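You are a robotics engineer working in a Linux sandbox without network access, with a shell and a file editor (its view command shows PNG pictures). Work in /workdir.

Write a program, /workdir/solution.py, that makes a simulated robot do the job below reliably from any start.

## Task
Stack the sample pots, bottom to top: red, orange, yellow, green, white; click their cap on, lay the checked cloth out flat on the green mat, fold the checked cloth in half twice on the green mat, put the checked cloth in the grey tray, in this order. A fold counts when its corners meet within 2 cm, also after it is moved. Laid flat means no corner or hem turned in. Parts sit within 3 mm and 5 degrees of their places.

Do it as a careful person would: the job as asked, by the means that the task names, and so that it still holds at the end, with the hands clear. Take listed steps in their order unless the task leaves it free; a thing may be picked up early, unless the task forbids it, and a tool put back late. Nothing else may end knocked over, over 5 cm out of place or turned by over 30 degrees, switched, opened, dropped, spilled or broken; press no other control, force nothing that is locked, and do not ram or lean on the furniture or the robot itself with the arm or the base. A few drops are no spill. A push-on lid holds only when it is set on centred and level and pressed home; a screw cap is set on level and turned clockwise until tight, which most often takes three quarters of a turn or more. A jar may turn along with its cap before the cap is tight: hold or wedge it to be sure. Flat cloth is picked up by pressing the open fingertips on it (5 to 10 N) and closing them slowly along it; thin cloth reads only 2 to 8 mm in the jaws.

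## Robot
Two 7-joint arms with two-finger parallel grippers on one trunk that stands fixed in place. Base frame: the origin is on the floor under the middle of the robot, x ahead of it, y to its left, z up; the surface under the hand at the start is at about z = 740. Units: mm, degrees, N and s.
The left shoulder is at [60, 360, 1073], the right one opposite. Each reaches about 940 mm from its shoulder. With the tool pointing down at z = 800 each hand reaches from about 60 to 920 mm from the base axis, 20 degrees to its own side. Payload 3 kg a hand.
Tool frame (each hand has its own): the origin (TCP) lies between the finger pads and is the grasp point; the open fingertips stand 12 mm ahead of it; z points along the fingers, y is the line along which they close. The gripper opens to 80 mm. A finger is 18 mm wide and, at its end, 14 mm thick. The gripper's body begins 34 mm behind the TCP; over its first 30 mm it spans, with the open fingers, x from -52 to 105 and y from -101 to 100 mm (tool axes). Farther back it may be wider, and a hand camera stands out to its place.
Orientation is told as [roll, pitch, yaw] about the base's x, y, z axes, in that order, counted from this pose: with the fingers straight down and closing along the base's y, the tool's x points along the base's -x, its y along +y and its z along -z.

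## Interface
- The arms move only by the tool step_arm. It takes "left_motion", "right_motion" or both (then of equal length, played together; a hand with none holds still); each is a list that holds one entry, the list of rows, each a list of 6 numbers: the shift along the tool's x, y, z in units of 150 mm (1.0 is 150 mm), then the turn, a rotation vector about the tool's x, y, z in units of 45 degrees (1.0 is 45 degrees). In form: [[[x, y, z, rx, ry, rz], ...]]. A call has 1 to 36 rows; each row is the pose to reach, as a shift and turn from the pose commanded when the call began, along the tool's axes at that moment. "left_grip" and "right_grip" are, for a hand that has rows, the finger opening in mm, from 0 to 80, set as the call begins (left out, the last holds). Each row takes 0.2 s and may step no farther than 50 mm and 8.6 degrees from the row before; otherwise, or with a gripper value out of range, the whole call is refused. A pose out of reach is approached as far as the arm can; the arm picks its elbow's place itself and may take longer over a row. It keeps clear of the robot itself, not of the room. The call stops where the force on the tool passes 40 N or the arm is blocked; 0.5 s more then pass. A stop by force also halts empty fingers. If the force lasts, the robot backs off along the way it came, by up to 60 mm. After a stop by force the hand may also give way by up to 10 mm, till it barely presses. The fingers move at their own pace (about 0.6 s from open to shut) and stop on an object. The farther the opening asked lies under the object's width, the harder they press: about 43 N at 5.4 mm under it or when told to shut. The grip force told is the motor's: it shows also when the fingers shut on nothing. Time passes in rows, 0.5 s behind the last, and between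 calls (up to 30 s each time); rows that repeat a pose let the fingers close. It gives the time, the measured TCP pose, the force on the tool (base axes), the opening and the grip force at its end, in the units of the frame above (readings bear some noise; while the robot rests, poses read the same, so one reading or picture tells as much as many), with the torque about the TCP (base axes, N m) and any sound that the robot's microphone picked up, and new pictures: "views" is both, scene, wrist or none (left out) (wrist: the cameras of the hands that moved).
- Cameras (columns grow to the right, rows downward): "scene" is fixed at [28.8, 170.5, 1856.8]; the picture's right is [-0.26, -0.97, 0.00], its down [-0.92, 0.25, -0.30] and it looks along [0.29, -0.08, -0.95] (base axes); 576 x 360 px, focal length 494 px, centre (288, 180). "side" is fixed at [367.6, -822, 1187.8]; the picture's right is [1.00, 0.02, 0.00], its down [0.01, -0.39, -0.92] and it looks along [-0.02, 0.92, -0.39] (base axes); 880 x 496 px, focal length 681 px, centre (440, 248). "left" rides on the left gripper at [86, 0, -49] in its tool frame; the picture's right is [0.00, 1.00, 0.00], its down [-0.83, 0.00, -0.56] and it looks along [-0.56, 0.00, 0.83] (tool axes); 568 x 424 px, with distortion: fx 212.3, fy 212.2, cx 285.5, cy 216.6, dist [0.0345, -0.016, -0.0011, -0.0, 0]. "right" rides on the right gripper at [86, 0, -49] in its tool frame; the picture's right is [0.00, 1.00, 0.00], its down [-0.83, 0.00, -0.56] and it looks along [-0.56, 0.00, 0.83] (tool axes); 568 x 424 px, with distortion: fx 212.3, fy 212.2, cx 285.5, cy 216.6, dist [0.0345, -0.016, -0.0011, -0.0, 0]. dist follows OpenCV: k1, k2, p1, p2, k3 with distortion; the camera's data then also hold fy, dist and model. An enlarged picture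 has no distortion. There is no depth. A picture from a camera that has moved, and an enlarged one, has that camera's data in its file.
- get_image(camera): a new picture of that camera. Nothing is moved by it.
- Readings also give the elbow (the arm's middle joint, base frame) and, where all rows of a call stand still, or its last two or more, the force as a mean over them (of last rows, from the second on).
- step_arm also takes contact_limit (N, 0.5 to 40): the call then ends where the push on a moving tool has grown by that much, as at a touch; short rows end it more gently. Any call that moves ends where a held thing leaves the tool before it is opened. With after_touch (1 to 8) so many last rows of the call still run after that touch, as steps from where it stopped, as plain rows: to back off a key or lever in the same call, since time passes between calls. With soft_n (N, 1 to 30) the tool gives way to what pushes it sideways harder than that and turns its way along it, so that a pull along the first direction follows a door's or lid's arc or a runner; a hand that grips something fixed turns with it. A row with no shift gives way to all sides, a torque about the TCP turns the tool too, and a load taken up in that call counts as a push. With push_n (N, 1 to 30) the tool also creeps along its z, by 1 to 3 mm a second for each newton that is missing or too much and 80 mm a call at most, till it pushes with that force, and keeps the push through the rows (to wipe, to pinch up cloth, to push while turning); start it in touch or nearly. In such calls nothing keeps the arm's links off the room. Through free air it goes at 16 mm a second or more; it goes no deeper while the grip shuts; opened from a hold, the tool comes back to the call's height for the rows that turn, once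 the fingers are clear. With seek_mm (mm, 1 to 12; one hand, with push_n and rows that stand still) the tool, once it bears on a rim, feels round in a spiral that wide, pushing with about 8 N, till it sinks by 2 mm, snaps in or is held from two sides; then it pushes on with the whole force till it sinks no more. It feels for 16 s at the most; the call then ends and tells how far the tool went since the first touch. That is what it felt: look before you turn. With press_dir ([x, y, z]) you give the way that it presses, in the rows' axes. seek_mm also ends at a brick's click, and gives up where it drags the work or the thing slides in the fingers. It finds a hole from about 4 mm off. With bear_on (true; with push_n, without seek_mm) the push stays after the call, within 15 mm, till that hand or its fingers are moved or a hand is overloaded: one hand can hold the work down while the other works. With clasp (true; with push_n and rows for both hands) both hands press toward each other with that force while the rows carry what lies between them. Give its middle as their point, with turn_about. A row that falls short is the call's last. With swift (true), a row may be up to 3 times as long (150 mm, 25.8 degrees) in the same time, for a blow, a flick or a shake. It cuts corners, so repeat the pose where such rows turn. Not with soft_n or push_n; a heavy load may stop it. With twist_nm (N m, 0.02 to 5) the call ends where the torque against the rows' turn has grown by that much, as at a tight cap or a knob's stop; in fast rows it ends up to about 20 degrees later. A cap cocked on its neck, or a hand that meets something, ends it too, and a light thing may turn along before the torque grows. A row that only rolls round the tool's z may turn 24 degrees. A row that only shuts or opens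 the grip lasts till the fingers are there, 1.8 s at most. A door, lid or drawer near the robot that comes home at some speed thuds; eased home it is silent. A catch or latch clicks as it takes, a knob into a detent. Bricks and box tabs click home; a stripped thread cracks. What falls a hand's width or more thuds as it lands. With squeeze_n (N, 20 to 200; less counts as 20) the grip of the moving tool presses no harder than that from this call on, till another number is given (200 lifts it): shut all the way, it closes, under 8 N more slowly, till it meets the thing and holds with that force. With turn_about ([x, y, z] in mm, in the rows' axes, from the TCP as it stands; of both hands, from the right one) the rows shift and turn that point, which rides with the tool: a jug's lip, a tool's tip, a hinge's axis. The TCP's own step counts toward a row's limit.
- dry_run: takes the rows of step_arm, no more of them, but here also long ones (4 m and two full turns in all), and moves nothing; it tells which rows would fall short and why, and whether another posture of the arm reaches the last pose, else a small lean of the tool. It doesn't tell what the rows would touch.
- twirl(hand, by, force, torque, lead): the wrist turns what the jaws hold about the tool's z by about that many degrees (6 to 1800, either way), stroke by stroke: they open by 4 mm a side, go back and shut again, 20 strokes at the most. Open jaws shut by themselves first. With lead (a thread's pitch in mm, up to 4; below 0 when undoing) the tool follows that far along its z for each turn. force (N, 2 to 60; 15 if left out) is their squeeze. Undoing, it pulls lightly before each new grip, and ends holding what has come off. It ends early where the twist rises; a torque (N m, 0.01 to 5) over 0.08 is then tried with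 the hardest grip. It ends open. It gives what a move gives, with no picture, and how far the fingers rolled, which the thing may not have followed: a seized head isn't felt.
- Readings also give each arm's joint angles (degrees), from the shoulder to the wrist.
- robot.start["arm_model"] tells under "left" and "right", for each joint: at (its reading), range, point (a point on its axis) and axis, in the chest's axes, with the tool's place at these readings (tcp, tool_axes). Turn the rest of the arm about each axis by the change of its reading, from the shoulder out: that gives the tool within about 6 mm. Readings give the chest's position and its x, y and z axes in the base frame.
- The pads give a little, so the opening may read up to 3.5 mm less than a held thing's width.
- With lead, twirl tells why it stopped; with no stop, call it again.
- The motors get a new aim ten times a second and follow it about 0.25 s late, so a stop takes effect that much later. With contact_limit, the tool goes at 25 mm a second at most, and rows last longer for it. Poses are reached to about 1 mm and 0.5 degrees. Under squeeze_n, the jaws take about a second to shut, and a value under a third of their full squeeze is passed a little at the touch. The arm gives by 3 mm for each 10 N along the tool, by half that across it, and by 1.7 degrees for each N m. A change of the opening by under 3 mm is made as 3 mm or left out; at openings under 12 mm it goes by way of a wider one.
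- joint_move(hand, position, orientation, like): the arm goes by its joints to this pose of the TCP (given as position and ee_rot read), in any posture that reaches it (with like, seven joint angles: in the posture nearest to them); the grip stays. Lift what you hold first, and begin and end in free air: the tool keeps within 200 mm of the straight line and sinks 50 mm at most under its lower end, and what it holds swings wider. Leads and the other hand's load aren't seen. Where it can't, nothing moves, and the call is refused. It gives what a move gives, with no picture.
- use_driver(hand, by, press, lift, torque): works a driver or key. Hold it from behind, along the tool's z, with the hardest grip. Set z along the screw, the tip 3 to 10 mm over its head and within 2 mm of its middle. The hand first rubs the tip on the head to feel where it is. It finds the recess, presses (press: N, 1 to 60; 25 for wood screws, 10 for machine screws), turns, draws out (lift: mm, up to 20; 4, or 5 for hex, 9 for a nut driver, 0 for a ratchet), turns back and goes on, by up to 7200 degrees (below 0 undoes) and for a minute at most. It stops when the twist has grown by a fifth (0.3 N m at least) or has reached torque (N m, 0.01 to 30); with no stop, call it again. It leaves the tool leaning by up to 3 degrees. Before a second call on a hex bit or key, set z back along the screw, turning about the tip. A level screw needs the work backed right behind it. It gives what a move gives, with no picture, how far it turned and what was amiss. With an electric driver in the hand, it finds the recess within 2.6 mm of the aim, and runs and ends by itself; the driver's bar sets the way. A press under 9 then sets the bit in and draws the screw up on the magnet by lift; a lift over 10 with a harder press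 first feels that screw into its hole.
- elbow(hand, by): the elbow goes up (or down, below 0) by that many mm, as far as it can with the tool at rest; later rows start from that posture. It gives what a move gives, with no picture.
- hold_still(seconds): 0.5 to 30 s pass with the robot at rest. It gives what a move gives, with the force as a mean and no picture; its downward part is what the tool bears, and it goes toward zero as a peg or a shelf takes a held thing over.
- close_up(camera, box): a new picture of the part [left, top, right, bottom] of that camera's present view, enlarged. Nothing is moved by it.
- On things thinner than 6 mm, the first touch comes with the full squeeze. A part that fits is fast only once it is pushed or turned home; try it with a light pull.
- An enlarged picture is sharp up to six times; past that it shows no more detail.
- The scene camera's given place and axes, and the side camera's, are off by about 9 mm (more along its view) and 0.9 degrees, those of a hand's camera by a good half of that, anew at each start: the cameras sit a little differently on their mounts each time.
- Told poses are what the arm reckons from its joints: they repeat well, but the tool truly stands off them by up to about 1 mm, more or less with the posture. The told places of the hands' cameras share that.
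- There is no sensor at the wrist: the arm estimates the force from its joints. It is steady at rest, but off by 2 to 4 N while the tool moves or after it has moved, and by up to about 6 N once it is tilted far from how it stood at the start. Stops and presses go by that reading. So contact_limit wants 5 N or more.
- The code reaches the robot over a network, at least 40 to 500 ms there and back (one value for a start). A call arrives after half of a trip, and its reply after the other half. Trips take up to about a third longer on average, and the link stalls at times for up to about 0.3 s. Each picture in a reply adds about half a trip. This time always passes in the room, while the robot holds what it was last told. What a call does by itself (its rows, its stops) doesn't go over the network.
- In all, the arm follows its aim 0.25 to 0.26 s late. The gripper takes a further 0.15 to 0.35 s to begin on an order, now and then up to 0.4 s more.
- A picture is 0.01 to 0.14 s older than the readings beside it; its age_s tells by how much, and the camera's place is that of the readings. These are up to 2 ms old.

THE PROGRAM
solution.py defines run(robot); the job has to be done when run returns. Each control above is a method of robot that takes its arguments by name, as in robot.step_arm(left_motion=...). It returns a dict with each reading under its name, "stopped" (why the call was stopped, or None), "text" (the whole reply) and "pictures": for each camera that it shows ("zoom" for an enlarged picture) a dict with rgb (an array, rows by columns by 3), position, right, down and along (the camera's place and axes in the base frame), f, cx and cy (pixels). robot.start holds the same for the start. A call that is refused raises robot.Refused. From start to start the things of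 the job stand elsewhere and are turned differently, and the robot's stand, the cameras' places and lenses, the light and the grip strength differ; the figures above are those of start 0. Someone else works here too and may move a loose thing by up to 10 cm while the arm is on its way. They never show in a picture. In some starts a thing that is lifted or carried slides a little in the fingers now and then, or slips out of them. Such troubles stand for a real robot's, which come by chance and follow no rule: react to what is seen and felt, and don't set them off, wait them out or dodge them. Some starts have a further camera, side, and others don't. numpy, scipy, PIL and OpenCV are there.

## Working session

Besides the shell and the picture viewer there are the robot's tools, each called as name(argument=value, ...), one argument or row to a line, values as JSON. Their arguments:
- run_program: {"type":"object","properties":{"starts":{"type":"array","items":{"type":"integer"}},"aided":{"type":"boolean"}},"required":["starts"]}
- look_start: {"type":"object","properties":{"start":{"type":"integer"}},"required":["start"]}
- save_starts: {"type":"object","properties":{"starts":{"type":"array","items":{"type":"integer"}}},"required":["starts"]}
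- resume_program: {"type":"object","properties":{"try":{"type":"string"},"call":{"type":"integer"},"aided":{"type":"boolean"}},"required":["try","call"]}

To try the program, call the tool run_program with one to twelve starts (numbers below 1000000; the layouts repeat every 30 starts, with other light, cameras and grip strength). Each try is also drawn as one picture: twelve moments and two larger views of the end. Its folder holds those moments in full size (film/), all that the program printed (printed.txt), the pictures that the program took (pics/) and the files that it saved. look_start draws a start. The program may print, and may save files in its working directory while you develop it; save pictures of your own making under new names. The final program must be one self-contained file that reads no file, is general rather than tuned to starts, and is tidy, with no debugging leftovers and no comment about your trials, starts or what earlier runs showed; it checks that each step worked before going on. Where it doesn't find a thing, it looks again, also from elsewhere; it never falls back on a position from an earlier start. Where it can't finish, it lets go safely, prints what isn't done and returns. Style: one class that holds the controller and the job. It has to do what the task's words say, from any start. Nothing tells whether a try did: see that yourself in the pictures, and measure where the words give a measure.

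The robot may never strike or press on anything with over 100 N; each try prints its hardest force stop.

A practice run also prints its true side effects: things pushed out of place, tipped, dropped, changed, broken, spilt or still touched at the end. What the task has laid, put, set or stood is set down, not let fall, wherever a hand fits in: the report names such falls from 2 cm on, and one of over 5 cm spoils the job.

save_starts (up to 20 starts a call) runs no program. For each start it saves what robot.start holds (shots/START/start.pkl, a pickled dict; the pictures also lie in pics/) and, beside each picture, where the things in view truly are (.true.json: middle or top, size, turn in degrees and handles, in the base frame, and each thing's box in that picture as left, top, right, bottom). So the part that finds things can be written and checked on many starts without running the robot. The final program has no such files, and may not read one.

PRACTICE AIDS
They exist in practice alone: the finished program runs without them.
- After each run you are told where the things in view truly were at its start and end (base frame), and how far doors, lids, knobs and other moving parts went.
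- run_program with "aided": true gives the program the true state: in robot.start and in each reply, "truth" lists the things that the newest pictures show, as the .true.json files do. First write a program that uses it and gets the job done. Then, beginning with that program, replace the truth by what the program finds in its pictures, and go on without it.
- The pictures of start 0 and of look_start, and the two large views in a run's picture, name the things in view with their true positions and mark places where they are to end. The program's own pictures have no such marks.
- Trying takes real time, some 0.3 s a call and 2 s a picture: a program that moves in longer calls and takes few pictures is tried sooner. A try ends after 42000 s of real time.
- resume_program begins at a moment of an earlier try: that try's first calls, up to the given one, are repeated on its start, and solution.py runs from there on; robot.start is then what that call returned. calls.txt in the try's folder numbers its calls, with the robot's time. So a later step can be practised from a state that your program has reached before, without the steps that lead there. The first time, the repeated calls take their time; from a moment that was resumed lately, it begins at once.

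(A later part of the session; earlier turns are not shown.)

```bash
cd /workdir && wc -l src/*.py && cat src/a_head.py src/b_cam.py src/d_cloth.py
```

```text
  115 src/a_head.py
  175 src/b_cam.py
   62 src/c_pots.py
  159 src/d_cloth.py
  138 src/e_core.py
  147 src/f_pots.py
  293 src/g_spread.py
  176 src/h_fold.py
    4 src/z_run.py
 1269 total
"""Stacks and caps the sample pots, then spreads the checked cloth, folds it twice and puts it in the tray.

Everything is found with the hand cameras, whose mounts are first calibrated on the grid of the mat.
Lengths are in mm, angles in degrees, and places in the base frame.
"""
from contextlib import suppress
from itertools import permutations

import cv2
import numpy as np
from scipy import ndimage, optimize
from scipy.spatial import cKDTree
from scipy.spatial.transform import Rotation

HANDS = ("left", "right")
SIDE = {"left": 1, "right": -1}
X, Y, Z = np.eye(3)
SHOULDER = {hand: 60 * X + 360 * SIDE[hand] * Y for hand in HANDS}
WRIST = 207.0           # how far the wrist is behind the TCP
SWIFT = 148.0           # the length of a row in a fling
FINGER_LINE = 0.24      # the fingers hide what lies lower than this in a hand picture (tangent of the angle)

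TABLE = 740.0
MAT = np.array([440.0, 570.0])
MAT_GRID = 50.0
TRAY = np.array([229.0, 259.0])
TRAY_RIM, TRAY_FLOOR = 30.0, 4.0

# The parts of the stack from the bottom up, with their looks as looks_of tells them.
PARTS = {"red": (1.0, 0.0, 0), "orange": (0.45, -0.5, 0), "yellow": (0.1, -0.75, 0), "green": (-0.15, -0.75, 0),
         "white": (0.08, -0.1, 0), "cap": (0.0, 0.0, 1)}
POT_RADIUS, POT_HEIGHT, CAP_HEIGHT, NESTING = 26.0, 40.0, 17.0, 6.0

LONG, SHORT, CHECK_PERIOD = 412.0, 352.0, 40.0
# The least and the greatest length and width that the cloth shows when it is roughly spread, and after each good fold.
SPREAD = (388, 328), (436, 376)
FOLDED = ((398, 338), (428, 368)), ((395, 170), (440, 189)), ((200, 170), (223, 197))
BITE = 30.0             # how much of a corner the jaws take
GAP = 8.0               # how far outside an edge the outer finger comes down for a pinch
PAT = 4.5               # the height at which the fingertips flatten cloth without bearing on the mat
# How the hands take the cloth: the yaw that each prefers, counted from the straight way out of its shoulder, and its pitch.
CASTING = {"left": (69, 25), "right": (-69, 15)}
LAYING = {"left": (69, 0), "right": (40, 0)}
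UPRIGHT = {"left": (0, 0), "right": (-40, 0)}
# The way of a hand that casts hanging cloth out behind it: along the mat and above it, in lengths of the cloth.
CAST = ((0.59, 0.93), (0.41, 0.92), (0.22, 0.92), (0.04, 0.92), (0.22, 0.83), (1.0, 0.02))
STEPS = 90              # how often the cloth is looked at and handled before the job is given up


class Setback(Exception):
    """A step did not work, but may be tried again."""


class GiveUp(Exception):
    """The job cannot be finished."""


# Geometry

def at(point, height):
    return np.array([point[0], point[1], height], float)


def unit(vector):
    return vector / np.linalg.norm(vector)


def apart(first, second):
    """The distance between points, seen from above."""
    return np.linalg.norm((first - second)[..., :2], axis=-1)


def heading(angle):
    return np.cos(np.radians(angle)) * X + np.sin(np.radians(angle)) * Y


def bearing(vector):
    return np.degrees(np.arctan2(vector[1], vector[0]))


def nearest_turn(angle, wanted, period):
    return wanted + (angle - wanted + period / 2) % period - period / 2


def turn(rotation_vector):
    return Rotation.from_rotvec(rotation_vector, degrees=True).as_matrix()


def turn_between(first, second):
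    return Rotation.from_matrix(first.T @ second).as_rotvec(degrees=True)


def tool(yaw=0.0, pitch=0.0, roll=0.0):
    """The tool's axes; a positive pitch leans the hand so that its camera rises."""
    return Rotation.from_euler("xyz", [roll, pitch, yaw], degrees=True).as_matrix() @ np.diag([-1.0, 1.0, -1.0])


def pointed(axes, towards, angle):
    """These axes, leaned so that the fingers point a little towards a level direction."""
    return turn(np.cross(-Z, towards) * angle) @ axes


def jaws_along(hand, point, direction, hold):
    """The axes within a hand's range at which its jaws close best along a level direction, and how far they are off."""
    straight, (preferred, pitch) = bearing(point - SHOULDER[hand]), hold[hand]
    yaw = nearest_turn(bearing(direction) + 90, straight + preferred, 180)
    skew = np.clip(yaw, straight - 120, straight + 120) - yaw
    return tool(yaw + skew, max(pitch, np.interp(apart(point, SHOULDER[hand]), [265, 315], [15, 0]))), skew


def tcp_over(point, axes):
    """Where the TCP is when the lowest edges of the fingertips are at this point."""
    return point - 12 * axes[:, 2] + 9 * axes[:, 0] * np.clip(10 * axes[2, 0], -1, 1)


# Pictures

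def axes_of(picture):
    return np.array([picture["right"], picture["down"], picture["along"]], float).T


def lens_of(picture):
    matrix = np.array([[picture["f"], 0, picture["cx"] - 0.5],
                       [0, picture.get("fy", picture["f"]), picture["cy"] - 0.5],
                       [0, 0, 1.0]])
    return matrix, np.asarray(picture.get("dist", np.zeros(5)), float)


def remounted(picture, mount):
    """The picture with its camera shifted and turned by the six numbers of a mount's error."""
    axes = axes_of(picture)
    right, down, along = (axes @ turn(mount[3:])).T
    return dict(picture, position=picture["position"] + axes @ mount[:3], right=right, down=down, along=along)


def project(picture, points):
    """The pixels of these points, and which of them are in free view."""
    local = (np.asarray(points, float) - picture["position"]) @ axes_of(picture)
    depth = np.maximum(local[..., 2], 1.0)
    x, y = local[..., 0] / depth, local[..., 1] / depth
    matrix, (k1, k2, p1, p2, k3) = lens_of(picture)
    r2 = np.minimum(x * x + y * y, 3.0)
    radial = 1 + r2 * (k1 + r2 * (k2 + r2 * k3))
    u = matrix[0, 0] * (x * radial + 2 * p1 * x * y + p2 * (r2 + 2 * x * x)) + matrix[0, 2]
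    v = matrix[1, 1] * (y * radial + 2 * p2 * x * y + p1 * (r2 + 2 * y * y)) + matrix[1, 2]
    rows, cols = picture["rgb"].shape[:2]
    seen = (local[..., 2] > 1) & (u >= 0) & (u <= cols - 1) & (v >= 0) & (v <= rows - 1) & (y < FINGER_LINE)
    return np.stack([u, v], -1), seen


def colours_at(picture, points):
    """The colours that the picture shows at a two-dimensional array of points, and which are in free view."""
    pixels, seen = project(picture, points)
    return cv2.remap(picture["rgb"], pixels.astype(np.float32), None, cv2.INTER_LINEAR,
                     borderMode=cv2.BORDER_REPLICATE), seen


def local_rays(picture, pixels):
    flat = cv2.undistortPoints(np.asarray(pixels, float).reshape(-1, 1, 2), *lens_of(picture))[:, 0]
    return np.c_[flat, np.ones(len(flat))]


def on_plane(picture, rays, height):
    ways = rays @ axes_of(picture).T
    return (picture["position"] + ways * ((height - picture["position"][2]) / np.minimum(ways[:, 2:], -1e-3)))[:, :2]


def level_grid(middle, reach, cell=1.0):
    """Points on a level plane round a middle; rows run along x and columns along y."""
    x, y = np.meshgrid(*(np.arange(-r, r + cell / 2, cell) for r in reach), indexing="ij")
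    return middle + x[..., None] * X + y[..., None] * Y


def tints(rgb, blur=1.0):
    """How red and how blue each pixel is against its green, whatever its brightness."""
    light = np.log(cv2.GaussianBlur(rgb.astype(np.float32), (0, 0), blur) + 6)
    return light[..., 0] - light[..., 1], light[..., 2] - light[..., 1]


def disc(radius):
    return cv2.getStructuringElement(cv2.MORPH_ELLIPSE, (2 * radius + 1,) * 2)


def peak(values):
    return np.unravel_index(np.argmax(values), values.shape)


def correlate(values, pattern):
    return cv2.filter2D(values.astype(np.float32), -1, pattern.astype(np.float32), borderType=cv2.BORDER_CONSTANT)


def edge_field(rgb, blur, faint):
    """Edge strength from 0 to 1 at each pixel, as a complex number whose angle is twice that of the edge's normal."""
    light = cv2.GaussianBlur(np.log(rgb.astype(np.float32) + 12), (0, 0), blur)
    light -= 0.5 * light.mean(2, keepdims=True)
    slope = np.gradient(light, axis=1) + 1j * np.gradient(light, axis=0)
    return (slope ** 2).sum(2) / ((np.abs(slope) ** 2).sum(2) + faint ** 2)


def match_edges(field, outline):
    """For each place, the share of an outline, given like an edge field, that is found there."""
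    return (correlate(field.real, outline.real) + correlate(field.imag, outline.imag)) / np.abs(outline).sum()


# Mat and tray

def mat_coloured(rgb):
    red, blue = tints(rgb, 2.0)
    return (red < -0.12) & (blue < -0.06)


def outside(points, middle, angle, size):
    """How far points lie outside a level rectangle, seen from above; negative within it."""
    return (np.abs((points - middle) @ turn(angle * Z))[..., :2] - size / 2).max(-1)


def find_mat(picture):
    """The middle of the green rectangle that has no green round about, or None."""
    grid = level_grid(at(picture["position"], TABLE), MAT, 3)
    rgb, seen = colours_at(picture, grid)
    distance = outside(level_grid(0 * Z, (360, 360), 3), 0 * Z, 0, MAT)
    pattern = -distance * np.exp(-(distance / 16) ** 2)
    match = correlate(np.where(mat_coloured(rgb), 1, -1) * seen, pattern) / np.abs(pattern).sum()
    return grid[peak(match)] if match.max() > 0.5 else None


def find_tray(picture, middle):
    """The middle, turn and size of the rectangle of edges that is the tray's rim, or None."""
    grid = level_grid(middle + TRAY_RIM * Z, (270, 290), 2)
    rgb, seen = colours_at(picture, grid)
    field = edge_field(rgb, 0.7, 0.03) * seen
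    best, clearest = None, 0.52
    for angle in range(-30, 31):
        distance = outside(level_grid(0 * Z, (180, 180), 2), 0 * Z, angle, TRAY)
        normal = np.gradient(distance, axis=1) + 1j * np.gradient(distance, axis=0)
        match = match_edges(field, np.exp(2j * np.angle(normal) - (distance / 2) ** 2))
        if match.max() > clearest:
            best, clearest = (grid[peak(match)], angle, TRAY), match.max()
    return best


def grid_lines(picture, mat):
    """Rays to points on the thin pale lines of the mat, and the base axis that each line runs across."""
    grey = np.log(picture["rgb"].astype(np.float32).sum(2) + 20)
    d = {order: ndimage.gaussian_filter(grey, 1.3, order=order) for order in ((0, 1), (1, 0), (0, 2), (2, 0), (1, 1))}
    angle = 0.5 * np.arctan2(-2 * d[1, 1], d[2, 0] - d[0, 2])
    nx, ny = np.cos(angle), np.sin(angle)
    curve = d[0, 2] * nx * nx + 2 * d[1, 1] * nx * ny + d[2, 0] * ny * ny
    shift = -(d[0, 1] * nx + d[1, 0] * ny) / np.minimum(curve, -1e-6)
    inside = cv2.erode(mat_coloured(picture["rgb"]).astype(np.uint8), disc(4)) > 0
    v, u = np.nonzero(inside & (curve < -0.022) & (np.abs(shift) < 0.55))
    if not len(v):
        return np.zeros((0, 3)), np.zeros(0, int)
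    normals = np.c_[nx[v, u], ny[v, u]]
    pixels = np.c_[u, v] + normals * shift[v, u][:, None]
    rays = local_rays(picture, pixels)
    places = on_plane(picture, rays, TABLE)
    ways = np.abs(on_plane(picture, local_rays(picture, pixels + normals[:, ::-1] * [1, -1]), TABLE) - places)
    steep = np.linalg.norm(places - picture["position"][:2], axis=1) < 1.3 * (picture["position"][2] - TABLE)
    on_mat = (np.abs(places - mat[:2]) < MAT / 2 - 15).all(1)
    good = np.nonzero(on_mat & steep & (ways.min(1) < 0.2 * ways.max(1)))[0]
    good = good[::max(1, len(good) // 500)]
    return rays[good], ways[good].argmin(1)


def fit_mounts(views, mat):
    """The mount errors that bring the grid lines of all (hand, picture) views together, and the worst misfit."""
    lines = [(HANDS.index(hand), picture, *grid_lines(picture, mat)) for hand, picture in views]
    if min(len(rays) for _, _, rays, _ in lines) < 60:
        return None, np.inf

    def misfits(values):
        pitch = MAT_GRID + values[15]
        for index, picture, rays, across in lines:
            places = on_plane(remounted(picture, values[6 * index:6 * index + 6]), rays, TABLE + values[16])
            places = (places - mat[:2]) @ turn(values[14] * Z)[:2, :2] - values[12:14]
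            yield (places[np.arange(len(across)), across] + pitch / 2) % pitch - pitch / 2

    def residuals(values):
        return np.concatenate([*misfits(values), values[:12] * np.tile([0.1, 0.1, 0.1, 1, 1, 1], 2)])

    values = np.zeros(17)
    phases = np.exp(2j * np.pi * residuals(values)[:-12] / MAT_GRID)
    across = np.concatenate([line[3] for line in lines])
    values[12:14] = [np.angle(phases[across == axis].sum()) * MAT_GRID / (2 * np.pi) for axis in (0, 1)]
    for scale in (5, 0.7):
        values = optimize.least_squares(residuals, values, loss="cauchy", f_scale=scale).x
    return dict(zip(HANDS, values[:12].reshape(2, 6))), max(np.median(np.abs(m)) for m in misfits(values))


# The cloth, as the points of the table that it covers, one to the square mm

def cloth_coloured(rgb):
    red, blue = tints(rgb)
    return (red > -0.06) & (blue > -0.6)


def find_cloth(picture, mat):
    """The largest patch of cloth colour that has red checks all over, or None."""
    grid = level_grid(mat + 2 * Z, (330, 400))
    rgb, seen = colours_at(picture, grid)
    coloured = cloth_coloured(rgb) & seen
    checked = cv2.dilate((coloured & (tints(rgb)[0] > 0.6)).astype(np.uint8), disc(30))
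    patches = ndimage.label(cv2.morphologyEx(checked * coloured, cv2.MORPH_OPEN, disc(2)))[0]
    sizes = np.bincount(patches.ravel(), minlength=2)[1:]
    return grid[ndimage.binary_fill_holes(patches == 1 + sizes.argmax())] if sizes.max() > 8000 else None


def dyed_part(picture, cloth):
    """The cloth without its white checks, which can't be told from a grey ground."""
    grid = level_grid(np.round(cloth.mean(0)), (260, 260))
    red = tints(colours_at(picture, grid)[0], 1.5)[0]
    within = cKDTree(cloth).query(grid, distance_upper_bound=1)[0] < 1
    dyed = within & (red > np.percentile(red[within], [25, 65]).mean())
    return grid[cv2.morphologyEx(dyed.astype(np.uint8), cv2.MORPH_OPEN, disc(4)) > 0]


def tip_of(cloth, direction):
    """The tip of the cloth that points farthest in this direction, and the way from it into the cloth."""
    tip = cloth[np.argmax(cloth @ direction)]
    return tip, unit(cloth[np.linalg.norm(cloth - tip, axis=1) < 40].mean(0) - tip)


def clean_corners(picture, cloth):
    """The cloth's tips as (point, inward, score); a corner that lies open, with checks square to its hems, scores 1."""
    steps = np.arange(3, 59, 2.0)
    along, across = np.meshgrid(steps, steps)
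    waves = [wave(2 * np.pi * way.ravel() / CHECK_PERIOD) for way in (along, across) for wave in (np.sin, np.cos)]
    checks = np.linalg.qr(np.transpose(waves - np.mean(waves, axis=1, keepdims=True)))[0]
    found = []
    for direction in range(0, 360, 15):
        tip, inward = tip_of(cloth, heading(direction))
        quarters = np.sum(np.linalg.norm(cloth - tip, axis=1) < 50) / (np.pi / 4 * 50 ** 2)
        for angle in bearing(inward) + np.arange(-8, 9, 4):
            square = tip + along[..., None] * heading(angle - 45) + across[..., None] * heading(angle + 45)
            red = tints(colours_at(picture, square)[0])[0].ravel()
            fit = np.sum((red @ checks) ** 2) / (red.var() * len(red) + 1e-6)
            found.append((tip, heading(angle), fit - 0.5 * abs(quarters - 1.08)))
    found.sort(key=lambda corner: -corner[2])
    return [corner for index, corner in enumerate(found)
            if all(np.linalg.norm(corner[0] - other[0]) > 30 for other in found[:index])]


def hem_line(cloth, outward):
    """The straight line along the cloth's outermost stretches on this side, as a normal and its product with them."""
    along = np.cross(Z, outward)
    slots = np.round(cloth @ along / 10).astype(int)
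    labels = np.unique(slots)
    labels = labels[len(labels) // 10:len(labels) - len(labels) // 10]
    places, reaches = 10.0 * labels, ndimage.maximum(cloth @ outward, slots - slots.min(), labels - slots.min())
    weights = np.ones(len(places))
    for _ in range(6):
        slope, offset = np.polyfit(places, reaches, 1, w=weights)
        weights = 1 / (1 + np.maximum(slope * places + offset - reaches, 0))
    return (outward - slope * along)[:2], offset


def corners_of(cloth):
    """Where the sides of cloth that lies about square to the table meet, by the signs of x and y from its middle."""
    angle = nearest_turn(cv2.minAreaRect(cloth[:, :2].astype(np.float32))[2], 0, 90)
    ends = {x: hem_line(cloth, x * heading(angle)) for x in (1, -1)}
    sides = {y: hem_line(cloth, y * heading(angle + 90)) for y in (1, -1)}
    return {(x, y): at(np.linalg.lstsq(*zip(ends[x], sides[y]), rcond=None)[0], TABLE) for x in ends for y in sides}


def lie_of(cloth):
    """The middle of the cloth's outline, and its turn."""
    corners = corners_of(cloth)
    return np.mean([*corners.values()], axis=0), bearing(sum(y * corner for (_, y), corner in corners.items())) - 90


def sides_of(cloth):
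    """The lengths of the far and the left side, and those of the near and the right side."""
    corners = corners_of(cloth)
    return np.array([[apart(corners[s, 1], corners[s, -1]), apart(corners[1, s], corners[-1, s])] for s in (1, -1)])


def measures(cloth, least, most, filled=0.955):
    """Whether the cloth fills an outline that lies across the table and has sides within these limits."""
    sides = sides_of(cloth)
    return ((least < sides) & (sides < most)).all() and len(cloth) > filled * sides.mean(0).prod()


def dents_of(cloth):
    """Where a corner or hem falls short of the cloth's straight outline, as (depth, point, outward), deepest first."""
    corners = corners_of(cloth)
    rim = [(corner, unit(x * X + y * Y)) for (x, y), corner in corners.items()]
    for sign in (1, -1):
        rim += [(point, sign * X) for point in np.linspace(corners[sign, -1], corners[sign, 1], 28)[2:-2]]
        rim += [(point, sign * Y) for point in np.linspace(corners[-1, sign], corners[1, sign], 24)[2:-2]]
    depths = cKDTree(cloth[:, :2]).query([point[:2] for point, _ in rim])[0]
    dents = []
    for index in np.argsort(-depths):
        if all(apart(rim[index][0], point) > 45 for _, point, _ in dents):
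            dents.append((depths[index], *rim[index]))
    return dents


def lies_flat(cloth):
    return measures(cloth, *FOLDED[0]) and len(cloth) > 0.975 * LONG * SHORT and dents_of(cloth)[0][0] < 11.5


def corner_frame(cloth, x, y):
    """The corner with these signs, and the ways from it along its two sides."""
    corners = corners_of(cloth)
    return corners[x, y], np.array([unit(corners[-x, y] - corners[x, y]), unit(corners[x, -y] - corners[x, y])])


def check_phases(picture, corner, sides, start=25, periods=2):
    """Where the red stripes lie along the two sides that run from a corner, as the angles of complex numbers."""
    steps = start + np.arange(periods * CHECK_PERIOD)
    red = tints(colours_at(picture, corner + steps[:, None, None] * sides[0] + steps[:, None] * sides[1])[0])[0]
    return np.array([red.mean(1), red.mean(0)]) @ np.exp(2j * np.pi * steps / CHECK_PERIOD)


def check_shift(phases, reference, about=0):
    """How far the checks are shifted along both sides, taking the shift that is nearest to what is expected."""
    return nearest_turn(np.angle(phases / reference) * CHECK_PERIOD / (2 * np.pi), about, CHECK_PERIOD)


def shortfall(picture, corner, sides, reference):
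    """How far the top layer's corner lies from this one, told by the phases that its checks had on the flat cloth."""
    rough = check_shift(check_phases(picture, corner, sides), reference, 12)
    return np.linalg.norm(rough + check_shift(check_phases(picture, corner + rough @ sides, sides, 8, 1), reference))


def hem_corners(middle, outward, length=LONG):
    """The (point, outward) corners of a hem that runs across the table, for both hands."""
    along = np.cross(Z, outward) * np.sign(outward[0])
    return {hand: (middle + SIDE[hand] * length / 2 * along, unit(outward + SIDE[hand] * along)) for hand in HANDS}


def far_tips(cloth):
    """The (point, inward) far corners of cloth that lies about square to the table, for both hands."""
    ways = {hand: heading(lie_of(cloth)[1] + 45 * SIDE[hand]) for hand in HANDS}
    return {hand: (cloth[cloth @ way > (cloth @ way).max() - 5].mean(0), -way) for hand, way in ways.items()}


def far_long_hem(corners):
    """The (point, inward) corners of a long hem that lies open on the cloth's far side, for both hands, or None."""
    for left, right in permutations([corner for corner in corners if corner[2] > 0.45], 2):
        hem = left[0] - right[0]
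        square = bearing(hem) + 90
        skews = nearest_turn(np.array([bearing(left[1]) - 45, bearing(right[1]) + 45]) - square, 0, 360)
        if SHORT + 20 < np.linalg.norm(hem) < LONG + 15 and abs(square - 180) < 25 and np.abs(skews).max() < 32:
            return {"left": left[:2], "right": right[:2]}
    return None
```

```bash
cd /workdir && cat src/e_core.py src/z_run.py
```

```text
class Job:
    """The controller of both arms and the job that it does."""

    def __init__(self, robot):
        self.robot = robot
        self.state = robot.start
        self.aim = {hand: self.pose(hand) for hand in HANDS}
        self.mount = {hand: np.zeros(6) for hand in HANDS}
        self.mat = self.tray = self.view = None
        self.heard = ""
        self.stack = []
        self.corners = []
        self.misses = []
        self.phases = {}
        self.flings = self.lays = self.smoothings = self.thin_pinches = self.folds = 0

    # Moving

    def pose(self, hand):
        roll, pitch, yaw = self.state[hand + "_ee_rot"]
        return np.array(self.state[hand + "_position"], float), tool(yaw, pitch, roll)

    def place(self, hand):
        return self.pose(hand)[0]

    def opening(self, hand):
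        return self.state[hand + "_opening"]

    def rows_through(self, ways, step):
        """Evenly spaced poses that take each hand through its waypoints, all hands in step."""
        rows = {hand: [self.aim[hand]] for hand in ways}
        for goals in zip(*ways.values()):
            legs = {hand: (*rows[hand][-1], point - rows[hand][-1][0], turn_between(rows[hand][-1][1], axes))
                    for hand, (point, axes) in zip(ways, goals)}
            count = max(max(np.linalg.norm(shift) / step, np.linalg.norm(spin) / (24 if step == SWIFT else 8))
                        for _, _, shift, spin in legs.values())
            shares = np.linspace(0, 1, max(1, int(np.ceil(count))) + 1)[1:]
            for hand, (point, axes, shift, spin) in legs.items():
                rows[hand] += [(point + share * shift, axes @ turn(share * spin)) for share in shares]
        return {hand: poses[1:] for hand, poses in rows.items()}

    def move(self, ways, step=40.0, grip=None, rest=0, pressing=False, **options):
        """Takes hands to a (point, axes) pose or through a list of them; returns why it stopped early, or None."""
        ways = {hand: way if isinstance(way, list) else [way] for hand, way in ways.items()}
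        rows = self.rows_through({hand: way + way[-1:] * rest for hand, way in ways.items()}, step)
        if grip is not None:
            options.update({hand + "_grip": float(grip) for hand in ways})
        for first in range(0, len(next(iter(rows.values()))), 36):
            for hand in ways:
                origin, frame = self.aim[hand]
                part = rows[hand][first:first + 36]
                options[hand + "_motion"] = [[[*map(float, (point - origin) @ frame / 150),
                                               *map(float, turn_between(frame, axes) / 45)] for point, axes in part]]
                self.aim[hand] = part[-1]
            self.state = self.robot.step_arm(swift=step == SWIFT, **options)
            self.heard += self.state["text"].partition("heard")[2]
            for hand in ways:
                (point, axes), (aimed_point, aimed_axes) = self.pose(hand), self.aim[hand]
                astray = np.linalg.norm(point - aimed_point) > 2 or np.linalg.norm(turn_between(axes, aimed_axes)) > 1
                if self.state["stopped"] or (astray and not pressing):
                    self.aim[hand] = point, axes
            if self.state["stopped"]:
                break
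        return self.state["stopped"]

    def travel(self, ways, **options):
        """A move that nothing should stop."""
        stopped = self.move(ways, **options)
        if stopped:
            raise Setback(stopped)

    def shifted(self, hand, shift):
        return self.aim[hand][0] + shift, self.aim[hand][1]

    def raised(self, hand, height):
        """The pose to which a hand rises; close to its shoulder it has to lean out to do so."""
        point, axes = self.shifted(hand, Z * max(0.0, height - self.aim[hand][0][2]))
        cramped = np.clip(325 - apart(point - WRIST * axes[:, 2], SHOULDER[hand]), 0, 80)
        return point, pointed(axes, unit(at(SHOULDER[hand] - point, 0)), np.degrees(cramped / WRIST))

    def set_grip(self, hands, opening, **options):
        return self.move({hand: self.aim[hand] for hand in hands}, grip=opening, **options)

    def untwist(self, hand):
        """Brings the elbow back up if the arm has swung it aside to reach a place near its shoulder."""
        if abs(self.state[hand + "_joint angles"][2]) > 45:
            like = [bearing(self.place(hand) - SHOULDER[hand]), 0, 0, 120, 0, 60, 0]
            try:
                self.state = self.robot.joint_move(hand=hand, position=self.state[hand + "_position"],
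                                                   orientation=self.state[hand + "_ee_rot"], like=[*map(float, like)])
            except self.robot.Refused:
                return
            self.aim[hand] = self.pose(hand)

    # Looking

    def picture(self, hand, box=None):
        reply = self.robot.close_up(camera=hand, box=box) if box else self.robot.get_image(camera=hand)
        return remounted(next(iter(reply["pictures"].values())), self.mount[hand])

    def get_bearings(self):
        """Finds the mat and calibrates both hand cameras on its grid."""
        aside = at((500, -330), 1080), tool()
        for y in (300, 450, 150):
            self.travel({"left": (at((580, y), 1130), tool(0, 24)), "right": aside}, grip=80)
            overview = self.picture("left")
            self.mat = find_mat(overview)
            if self.mat is not None:
                break
        else:
            raise GiveUp("the green mat was not found")
        stations = {"left": [(120, 0, 260, tool(0, 30)), (80, 60, 160, tool(70)), (80, 0, 160, tool()),
                             (80, -30, 160, tool(-90))],
                    "right": [(-20, -220, 240, tool(40, 25)), (-50, -200, 160, tool(120)),
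                              (-20, -200, 160, tool(-30))]}
        for shift in (0 * X, 30 * X + 20 * Z):
            views = []
            for hand, poses in stations.items():
                for *offset, axes in poses:
                    self.travel({hand: (self.mat + offset + shift, axes)})
                    views.append((hand, self.picture(hand)))
                self.park(hand)
            mounts, misfit = fit_mounts(views, self.mat)
            if misfit < 0.8:
                self.mount = mounts
                refined = find_mat(remounted(overview, mounts["left"]))
                self.mat = self.mat if refined is None else refined
                return
        raise GiveUp("the hand cameras could not be calibrated")

    def berth(self, hand):
        return self.mat + ([0, 250, 310] if hand == "left" else [-20, -480, 310]), tool()

    def park(self, *hands):
        for hand in hands:
            self.travel({hand: [self.raised(hand, 880), self.berth(hand)]})
            self.untwist(hand)



def run(robot):
    Job(robot).run()
```

```bash
cd /workdir && cat src/g_spread.py
```

```text
    # Handling the cloth

    def see_cloth(self, hand, middle):
        """The cloth round this middle, or None; the close view that it is found in is kept."""
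        self.view = self.picture(hand)
        cloth = find_cloth(self.view, middle)
        if cloth is None:
            return None
        pixels = project(self.view, cloth[::20])[0]
        box = np.clip([pixels.min(0) - 12, pixels.max(0) + 12], 0, self.view["rgb"].shape[1::-1])
        self.view = self.picture(hand, [int(edge) for edge in box.ravel()])
        return find_cloth(self.view, middle)

    def overview(self):
        """The cloth on the mat, or None."""
        for station in ([62, 0, 390], [120, -150, 390]):
            self.travel({"left": [self.raised("left", 880), (self.mat + station, tool(0, 24))]})
            self.untwist("left")
            cloth = self.see_cloth("left", self.mat)
            if cloth is not None:
                self.corners = clean_corners(self.view, cloth)
                return cloth
        return None

    def edge_shift(self, hand, edge, inward):
        """The way from where the cloth's edge is expected to where it is seen, along the line that runs inward."""
        line = at(edge, TABLE + 3) + np.arange(30, -40, -0.5)[:, None] * inward
        rgb = colours_at(self.picture(hand), line[:, None] + np.arange(-6, 7)[:, None] * np.cross(inward, Z))[0]
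        bare = cloth_coloured(rgb).mean(1) < 0.5
        if bare[0] or not bare.any():
            raise Setback("the cloth's edge is not where it was")
        return at(line[bare.argmax()] - edge, 0)

    def holds_cloth(self, hand):
        return 0.6 < self.opening(hand) < 25 and self.state[hand + "_gripper_force"] > 2

    def hover(self, poses, **options):
        """Brings hands over these poses, clear of the cloth."""
        self.travel({hand: [self.raised(hand, 850), (at(point, 850), axes)] for hand, (point, axes) in poses.items()},
                    **options)
        for hand, (point, axes) in poses.items():
            if apart(self.place(hand), point) > 6 or np.linalg.norm(turn_between(self.pose(hand)[1], axes)) > 6:
                raise Setback(f"the {hand} hand does not reach the cloth")

    def press(self, poses, depth):
        """Lowers the fingertips on to what lies under these poses, and then that much deeper."""
        self.travel({hand: (point + 14 * Z, axes) for hand, (point, axes) in poses.items()}, step=25)
        pressed = {}
        for hand, (point, axes) in poses.items():
            self.move({hand: (point - 7 * Z, axes)}, step=1.5, contact_limit=5, pressing=True)
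            pressed[hand] = at(point, self.place(hand)[2] - depth * max(1, apart(point, SHOULDER[hand]) / 570)), axes
        self.move(pressed, step=1.5, pressing=True)
        return pressed

    def gather(self, poses, width, creep=0.0):
        """Presses the open fingertips on the cloth and closes them slowly, easing off if they catch on the mat.

        The poses are (point, axes, inward); for each mm that the jaws close, the hands creep that far inward.
        """
        pressed, relief = self.press({hand: pose[:2] for hand, pose in poses.items()}, 3), 0
        for opening in (*np.arange(width - 5, 11, -5), 0):
            ways = {hand: (point + (width - max(opening, 6)) * creep * poses[hand][2] + relief * Z, axes)
                    for hand, (point, axes) in pressed.items()}
            if "limit" in (self.move(ways, grip=opening, pressing=True) or ""):
                relief += 3
        for _ in range(3):
            if any(self.state[hand + "_gripper_force"] < 14 for hand in ways):
                self.set_grip(ways, 0, squeeze_n=20, pressing=True)

    def straddle(self, edges, hold, bite, roll):
        """Hovers over (point, inward) edges; returns the poses with one finger on the mat and one a bite inside."""
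        poses = {}
        for hand, (edge, inward) in edges.items():
            axes, skew = jaws_along(hand, edge, inward, hold)
            across = turn(skew * Z) @ inward
            axes = pointed(axes, across, roll)
            inner = at(edge, TABLE) + bite * unit(inward + across)
            if outside(inner - across * (bite + GAP + 14), *self.tray) < 10:
                raise Setback("there is no room for a finger beside the tray")
            poses[hand] = tcp_over(inner - across * (bite + GAP) / 2, axes), axes, across
        self.hover({hand: pose[:2] for hand, pose in poses.items()}, grip=bite + GAP, squeeze_n=200)
        return {hand: (point + self.edge_shift(hand, *edges[hand]), *rest) for hand, (point, *rest) in poses.items()}

    def pinch(self, edges, hold, bite=BITE, roll=1.5, creep=0.5):
        """Pinches up the cloth at (point, inward) edges."""
        for bite in bite + np.array([0, 4, 8]):
            self.gather(self.straddle(edges, hold, bite, roll), bite + GAP, creep=creep)
            edges = {hand: edge for hand, edge in edges.items() if not self.holds_cloth(hand)}
            if not edges:
                return
        raise Setback("the cloth could not be pinched up")

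    def carry(self, ways, **options):
        """A move of hands that hold the cloth."""
        self.travel(ways, grip=0, **options)
        if not all(self.holds_cloth(hand) for hand in ways):
            raise Setback("the cloth slipped out of a hand")

    def let_go(self, *hands):
        self.set_grip(hands, 40)
        self.move({hand: self.raised(hand, 880) for hand in hands}, grip=40)

    def short_of(self, goals, hold, flap, height):
        """The poses from which held flaps of this length reach their (point, outward) goals."""
        axes = {hand: jaws_along(hand, *goal, hold)[0] for hand, goal in goals.items()}
        return {hand: (tcp_over(point + height * Z - flap * outward, axes[hand]), axes[hand])
                for hand, (point, outward) in goals.items()}

    def unroll(self, goals, hold, flap, height):
        """Sets the held flaps down and strokes them out to their (point, outward) goals."""
        self.carry(self.short_of(goals, hold, flap, height), step=12)
        self.set_grip(goals, 15)
        self.move({hand: [self.shifted(hand, along * outward + rise * Z)
                          for along, rise in ((10, 0), (16, 4), (34, 4), (34, PAT - height))]
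                   for hand, (_, outward) in goals.items()}, step=5, grip=15, rest=2)
        self.move({hand: self.shifted(hand, 12 * Z) for hand in goals})
        self.let_go(*goals)
        self.park("right")
        self.smoothings = 0

    def put_down(self):
        """Trails whatever a hand still holds down on to the mat, and lets go."""
        holding = [hand for hand in HANDS if self.holds_cloth(hand) and self.place(hand)[2] > TABLE + 25]
        if holding:
            for hand in HANDS:
                if hand not in holding:
                    self.let_go(hand)
                    self.move({hand: self.berth(hand)})
            axes = {hand: tool() for hand in HANDS}
            ways = self.abreast(260 if len(holding) > 1 else 180, axes, [(420, 300, 0), (520, 45, 0)])
            for _ in range(3):
                if not self.move({hand: [self.raised(hand, 950), *ways[hand]] for hand in holding}, step=30):
                    break
            self.misses += map(self.place, holding)
        self.let_go(*HANDS)

    def smooth(self, point, outward, height):
        """Strokes a corner or hem outward with the shut fingertips, and pats down the crease that a pinch has left."""
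        out = point - SHOULDER["left"]
        axes = tool(nearest_turn(bearing(outward), bearing(out), 90), np.interp(apart(out, 0 * X), [320, 420], [20, 0]))
        start, end = (tcp_over(point - reach * outward, axes) for reach in (60, 16))
        self.hover({"left": (start, axes)}, grip=0)
        self.travel({"left": (start + 16 * Z, axes)}, step=25)
        self.travel({"left": [(spot, axes) for spot in (start + height * Z, end + height * Z, end + PAT * Z)]}, step=6, rest=2)
        self.travel({"left": self.raised("left", 850)})

    def drag(self, cloth, goal):
        """Draws the cloth over the mat under the fingertips until it lies square, with its middle at the goal."""
        middle, angle = lie_of(cloth)
        spin = turn(-angle * Z)
        way = unit(goal - middle)
        axes = spin.T @ tool(0, 8)
        poses = {"left": (tcp_over(middle + 0.2 * sides_of(cloth).min() * way, axes), axes)}
        self.hover(poses, grip=70)
        point = self.press(poses, 0.7)["left"][0]
        self.travel({"left": (goal + spin @ (point - middle), spin @ axes)}, step=10, pressing=True)

    # Spreading the cloth

    @property
    def lane(self):
        """The y of the line along the mat that suits the reach of both arms and leaves room beside the tray."""
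        return np.clip(270, max(self.mat[1] - 62, self.tray[0][1] + TRAY[1] / 2 + LONG / 2 + 52), self.mat[1] + 50)

    @property
    def far_hem(self):
        """The farthest x on the mat at which the right hand still takes the cloth's corner with ease."""
        return np.interp(self.lane, [270, 350], [696, 650])

    def best_corner(self, hand, holder=None):
        """The best of the corners last seen, if possible the one at a long hem's length from the hand that holds on."""
        def rated(corner):
            point, inward, score = corner
            axes, skew = jaws_along(hand, point, inward, CASTING)
            wrist, reach = point - WRIST * axes[:, 2], apart(point, SHOULDER[hand])
            excesses = [0, 310 - reach, (420 - reach) / 7, apart(wrist, SHOULDER[hand]) - 770, abs(skew) / 3,
                        outside(point, self.mat + 30 * X, 0, MAT + [100, -20])]
            if holder:
                excesses.append(240 - apart(point, self.place(holder)))
            if holder == "left":
                arm = self.place("left") - SHOULDER["left"]
                excesses.append(170 + (wrist - SHOULDER["left"]) @ unit(np.cross(Z, arm)))
            return point, inward, score - max(excesses) / 60 - 0.3 * sum(apart(point, miss) < 40 for miss in self.misses)

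        def worth(corner):
            point, inward, score = corner
            if not holder:
                return score + point @ heading(110) / 1000
            off_hem = abs(nearest_turn(bearing(self.place(holder) - point) - bearing(inward), 0, 360)) - 45
            return min(score, 0.55 + score / 10) - abs(apart(point, self.place(holder)) - LONG + 30) / 800 - abs(off_hem) / 150

        return max(map(rated, self.corners), key=worth)

    def pinch_corner(self, hand, corner):
        self.misses.append(corner[0])
        self.pinch({hand: corner[:2]}, CASTING, creep=0)
        self.misses = []

    def take_two_corners(self):
        """Casts the cloth over the mat from one corner until another lies open for the right hand."""
        self.pinch_corner("left", self.best_corner("left"))
        tip, way, length = self.mat + [-105, -235, 0], heading(53), np.hypot(LONG, SHORT)
        for yaw, enough in ((20, 0.62), (80, 0.55), (-30, 0.45), (50, 0.0)):
            start, *swing = [(tip + length * (along * way + height * Z) + 50 * Z, tool(yaw)) for along, height in CAST]
            self.park("right")
            self.carry({"left": [self.raised("left", 900), (at(start[0], 1295), start[1]), start]}, rest=4)
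            self.carry({"left": swing}, step=SWIFT, rest=1)
            self.travel({"right": (self.mat + [20, -230, 290], tool(0, 15))})
            cloth = self.see_cloth("right", self.mat)
            if cloth is None:
                length = SHORT
                continue
            self.corners = clean_corners(self.view, cloth)
            corner = self.best_corner("right", "left")
            if corner[2] > enough:
                return self.pinch_corner("right", corner)
            length = min(apart(cloth, self.place("left")).max() + 40, np.hypot(LONG, SHORT))
            if length < SHORT - 20:
                break
        raise Setback("no second corner came to lie open")

    def abreast(self, span, axes, stations):
        """Ways for both hands, this far apart across the mat, through (x, height, lean of the fingers) stations."""
        return {hand: [(np.array([x, self.lane + SIDE[hand] * span / 2, TABLE + height]), pointed(axes[hand], X, lean))
                       for x, height, lean in stations] for hand in HANDS}

    def stretch(self, widest, axes):
        """Lifts the cloth that both hands hold and draws it taut; returns how far apart they then are."""
        span = np.clip(apart(*map(self.place, HANDS)), 290, min(widest, 460)) - 20
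        self.carry(self.abreast(span, axes, [(540, 210, 0), (420, 440, 0)]), step=35)
        self.move(self.abreast(widest, axes, [(420, 440, 0)]), step=3, contact_limit=6)
        return apart(*map(self.place, HANDS))

    def fling(self, span, axes, hang, hem, way):
        """Flings the cloth along x in this way (1 or -1), and draws it back over the mat to near the x of the hem."""
        top = hang + 45
        start, *swing, end = [(hem + way * along, height, way * lean) for along, height, lean in (
            (100, top, 0), (190, top, 7), (280, top, 14), (370, top, 20), (280, top - 50, 15), (120, 50, 0), (45, 32, 0))]
        self.carry(self.abreast(span, axes, [start]), rest=3)
        self.carry(self.abreast(span, axes, swing), step=SWIFT, rest=1)
        self.carry(self.abreast(span, axes, [end]), step=20)

    def fling_by_corners(self):
        """Gives the left hand a new corner, and flings the cloth open from it and the one in the right hand."""
        if self.holds_cloth("right") and self.flings < 4:
            self.pinch_corner("left", self.best_corner("left", "right"))
        else:
            self.let_go("right")
            self.park("right")
            self.take_two_corners()
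            self.flings = 0
        axes = {"left": tool(90, 15), "right": pointed(tool(), Y, 15)}
        widest = np.hypot(LONG, SHORT) - 2 * BITE
        span = self.stretch(widest, axes)
        hang = np.interp(span, [SHORT - 10, SHORT + 10, LONG + 10, LONG + 50], [LONG, SHORT, SHORT, 290])
        self.fling(span - 25, axes, hang, 290, 1)
        self.misses = [self.place("left")]
        self.let_go("left")
        self.flings += 2 if LONG - 8 < span < widest - 3 else 1

    def lay_by_hem(self, corners, way=-1):
        """Takes the far corners, flings the cloth out and lays them down; flung away from the robot, it turns over."""
        self.pinch(corners, LAYING)
        hem = self.far_hem if way < 0 else 305
        axes = {"left": tool(84 - 36 * way, 15), "right": tool(90 + 40 * way)}
        span = self.stretch(LONG - 2 ** 0.5 * BITE, axes)
        self.fling(span - 8, axes, SHORT, hem, way)
        self.unroll(hem_corners(at((hem, self.lane), TABLE), -way * X, span + 2 ** 0.5 * (BITE - 3)), LAYING, BITE - 3, 5)

    def spread(self, cloth):
        """Does the next thing that this cloth needs to come to lie flat."""
        corners, way = far_long_hem(self.corners), -1
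        if measures(cloth, *SPREAD) and not self.holds_cloth("right"):
            dents = [dent for dent in dents_of(cloth)[:4] if dent[0] > 8]
            if self.smoothings < 2 and dents and dents[0][0] < 30:
                self.smoothings += 1
                for _, point, outward in dents:
                    self.smooth(point, outward, 9 - 2 * self.smoothings)
                return
            corners, way = far_tips(cloth), 1 if self.smoothings else -1
        elif corners is None or len(cloth) < 0.6 * LONG * SHORT or self.lays == 3:
            self.lays = 0
            return self.fling_by_corners()
        else:
            self.lays += 1
        self.let_go("right")
        tip = corners["right"][0]
        if outside(tip, *self.tray) < 36 or apart(tip, SHOULDER["right"]) > 795:
            self.park("right")
            self.drag(cloth, lie_of(cloth)[0] + at((self.far_hem - 15, self.lane - LONG / 2 + 10), tip[2]) - tip)
        else:
            self.lay_by_hem(corners, way)
```

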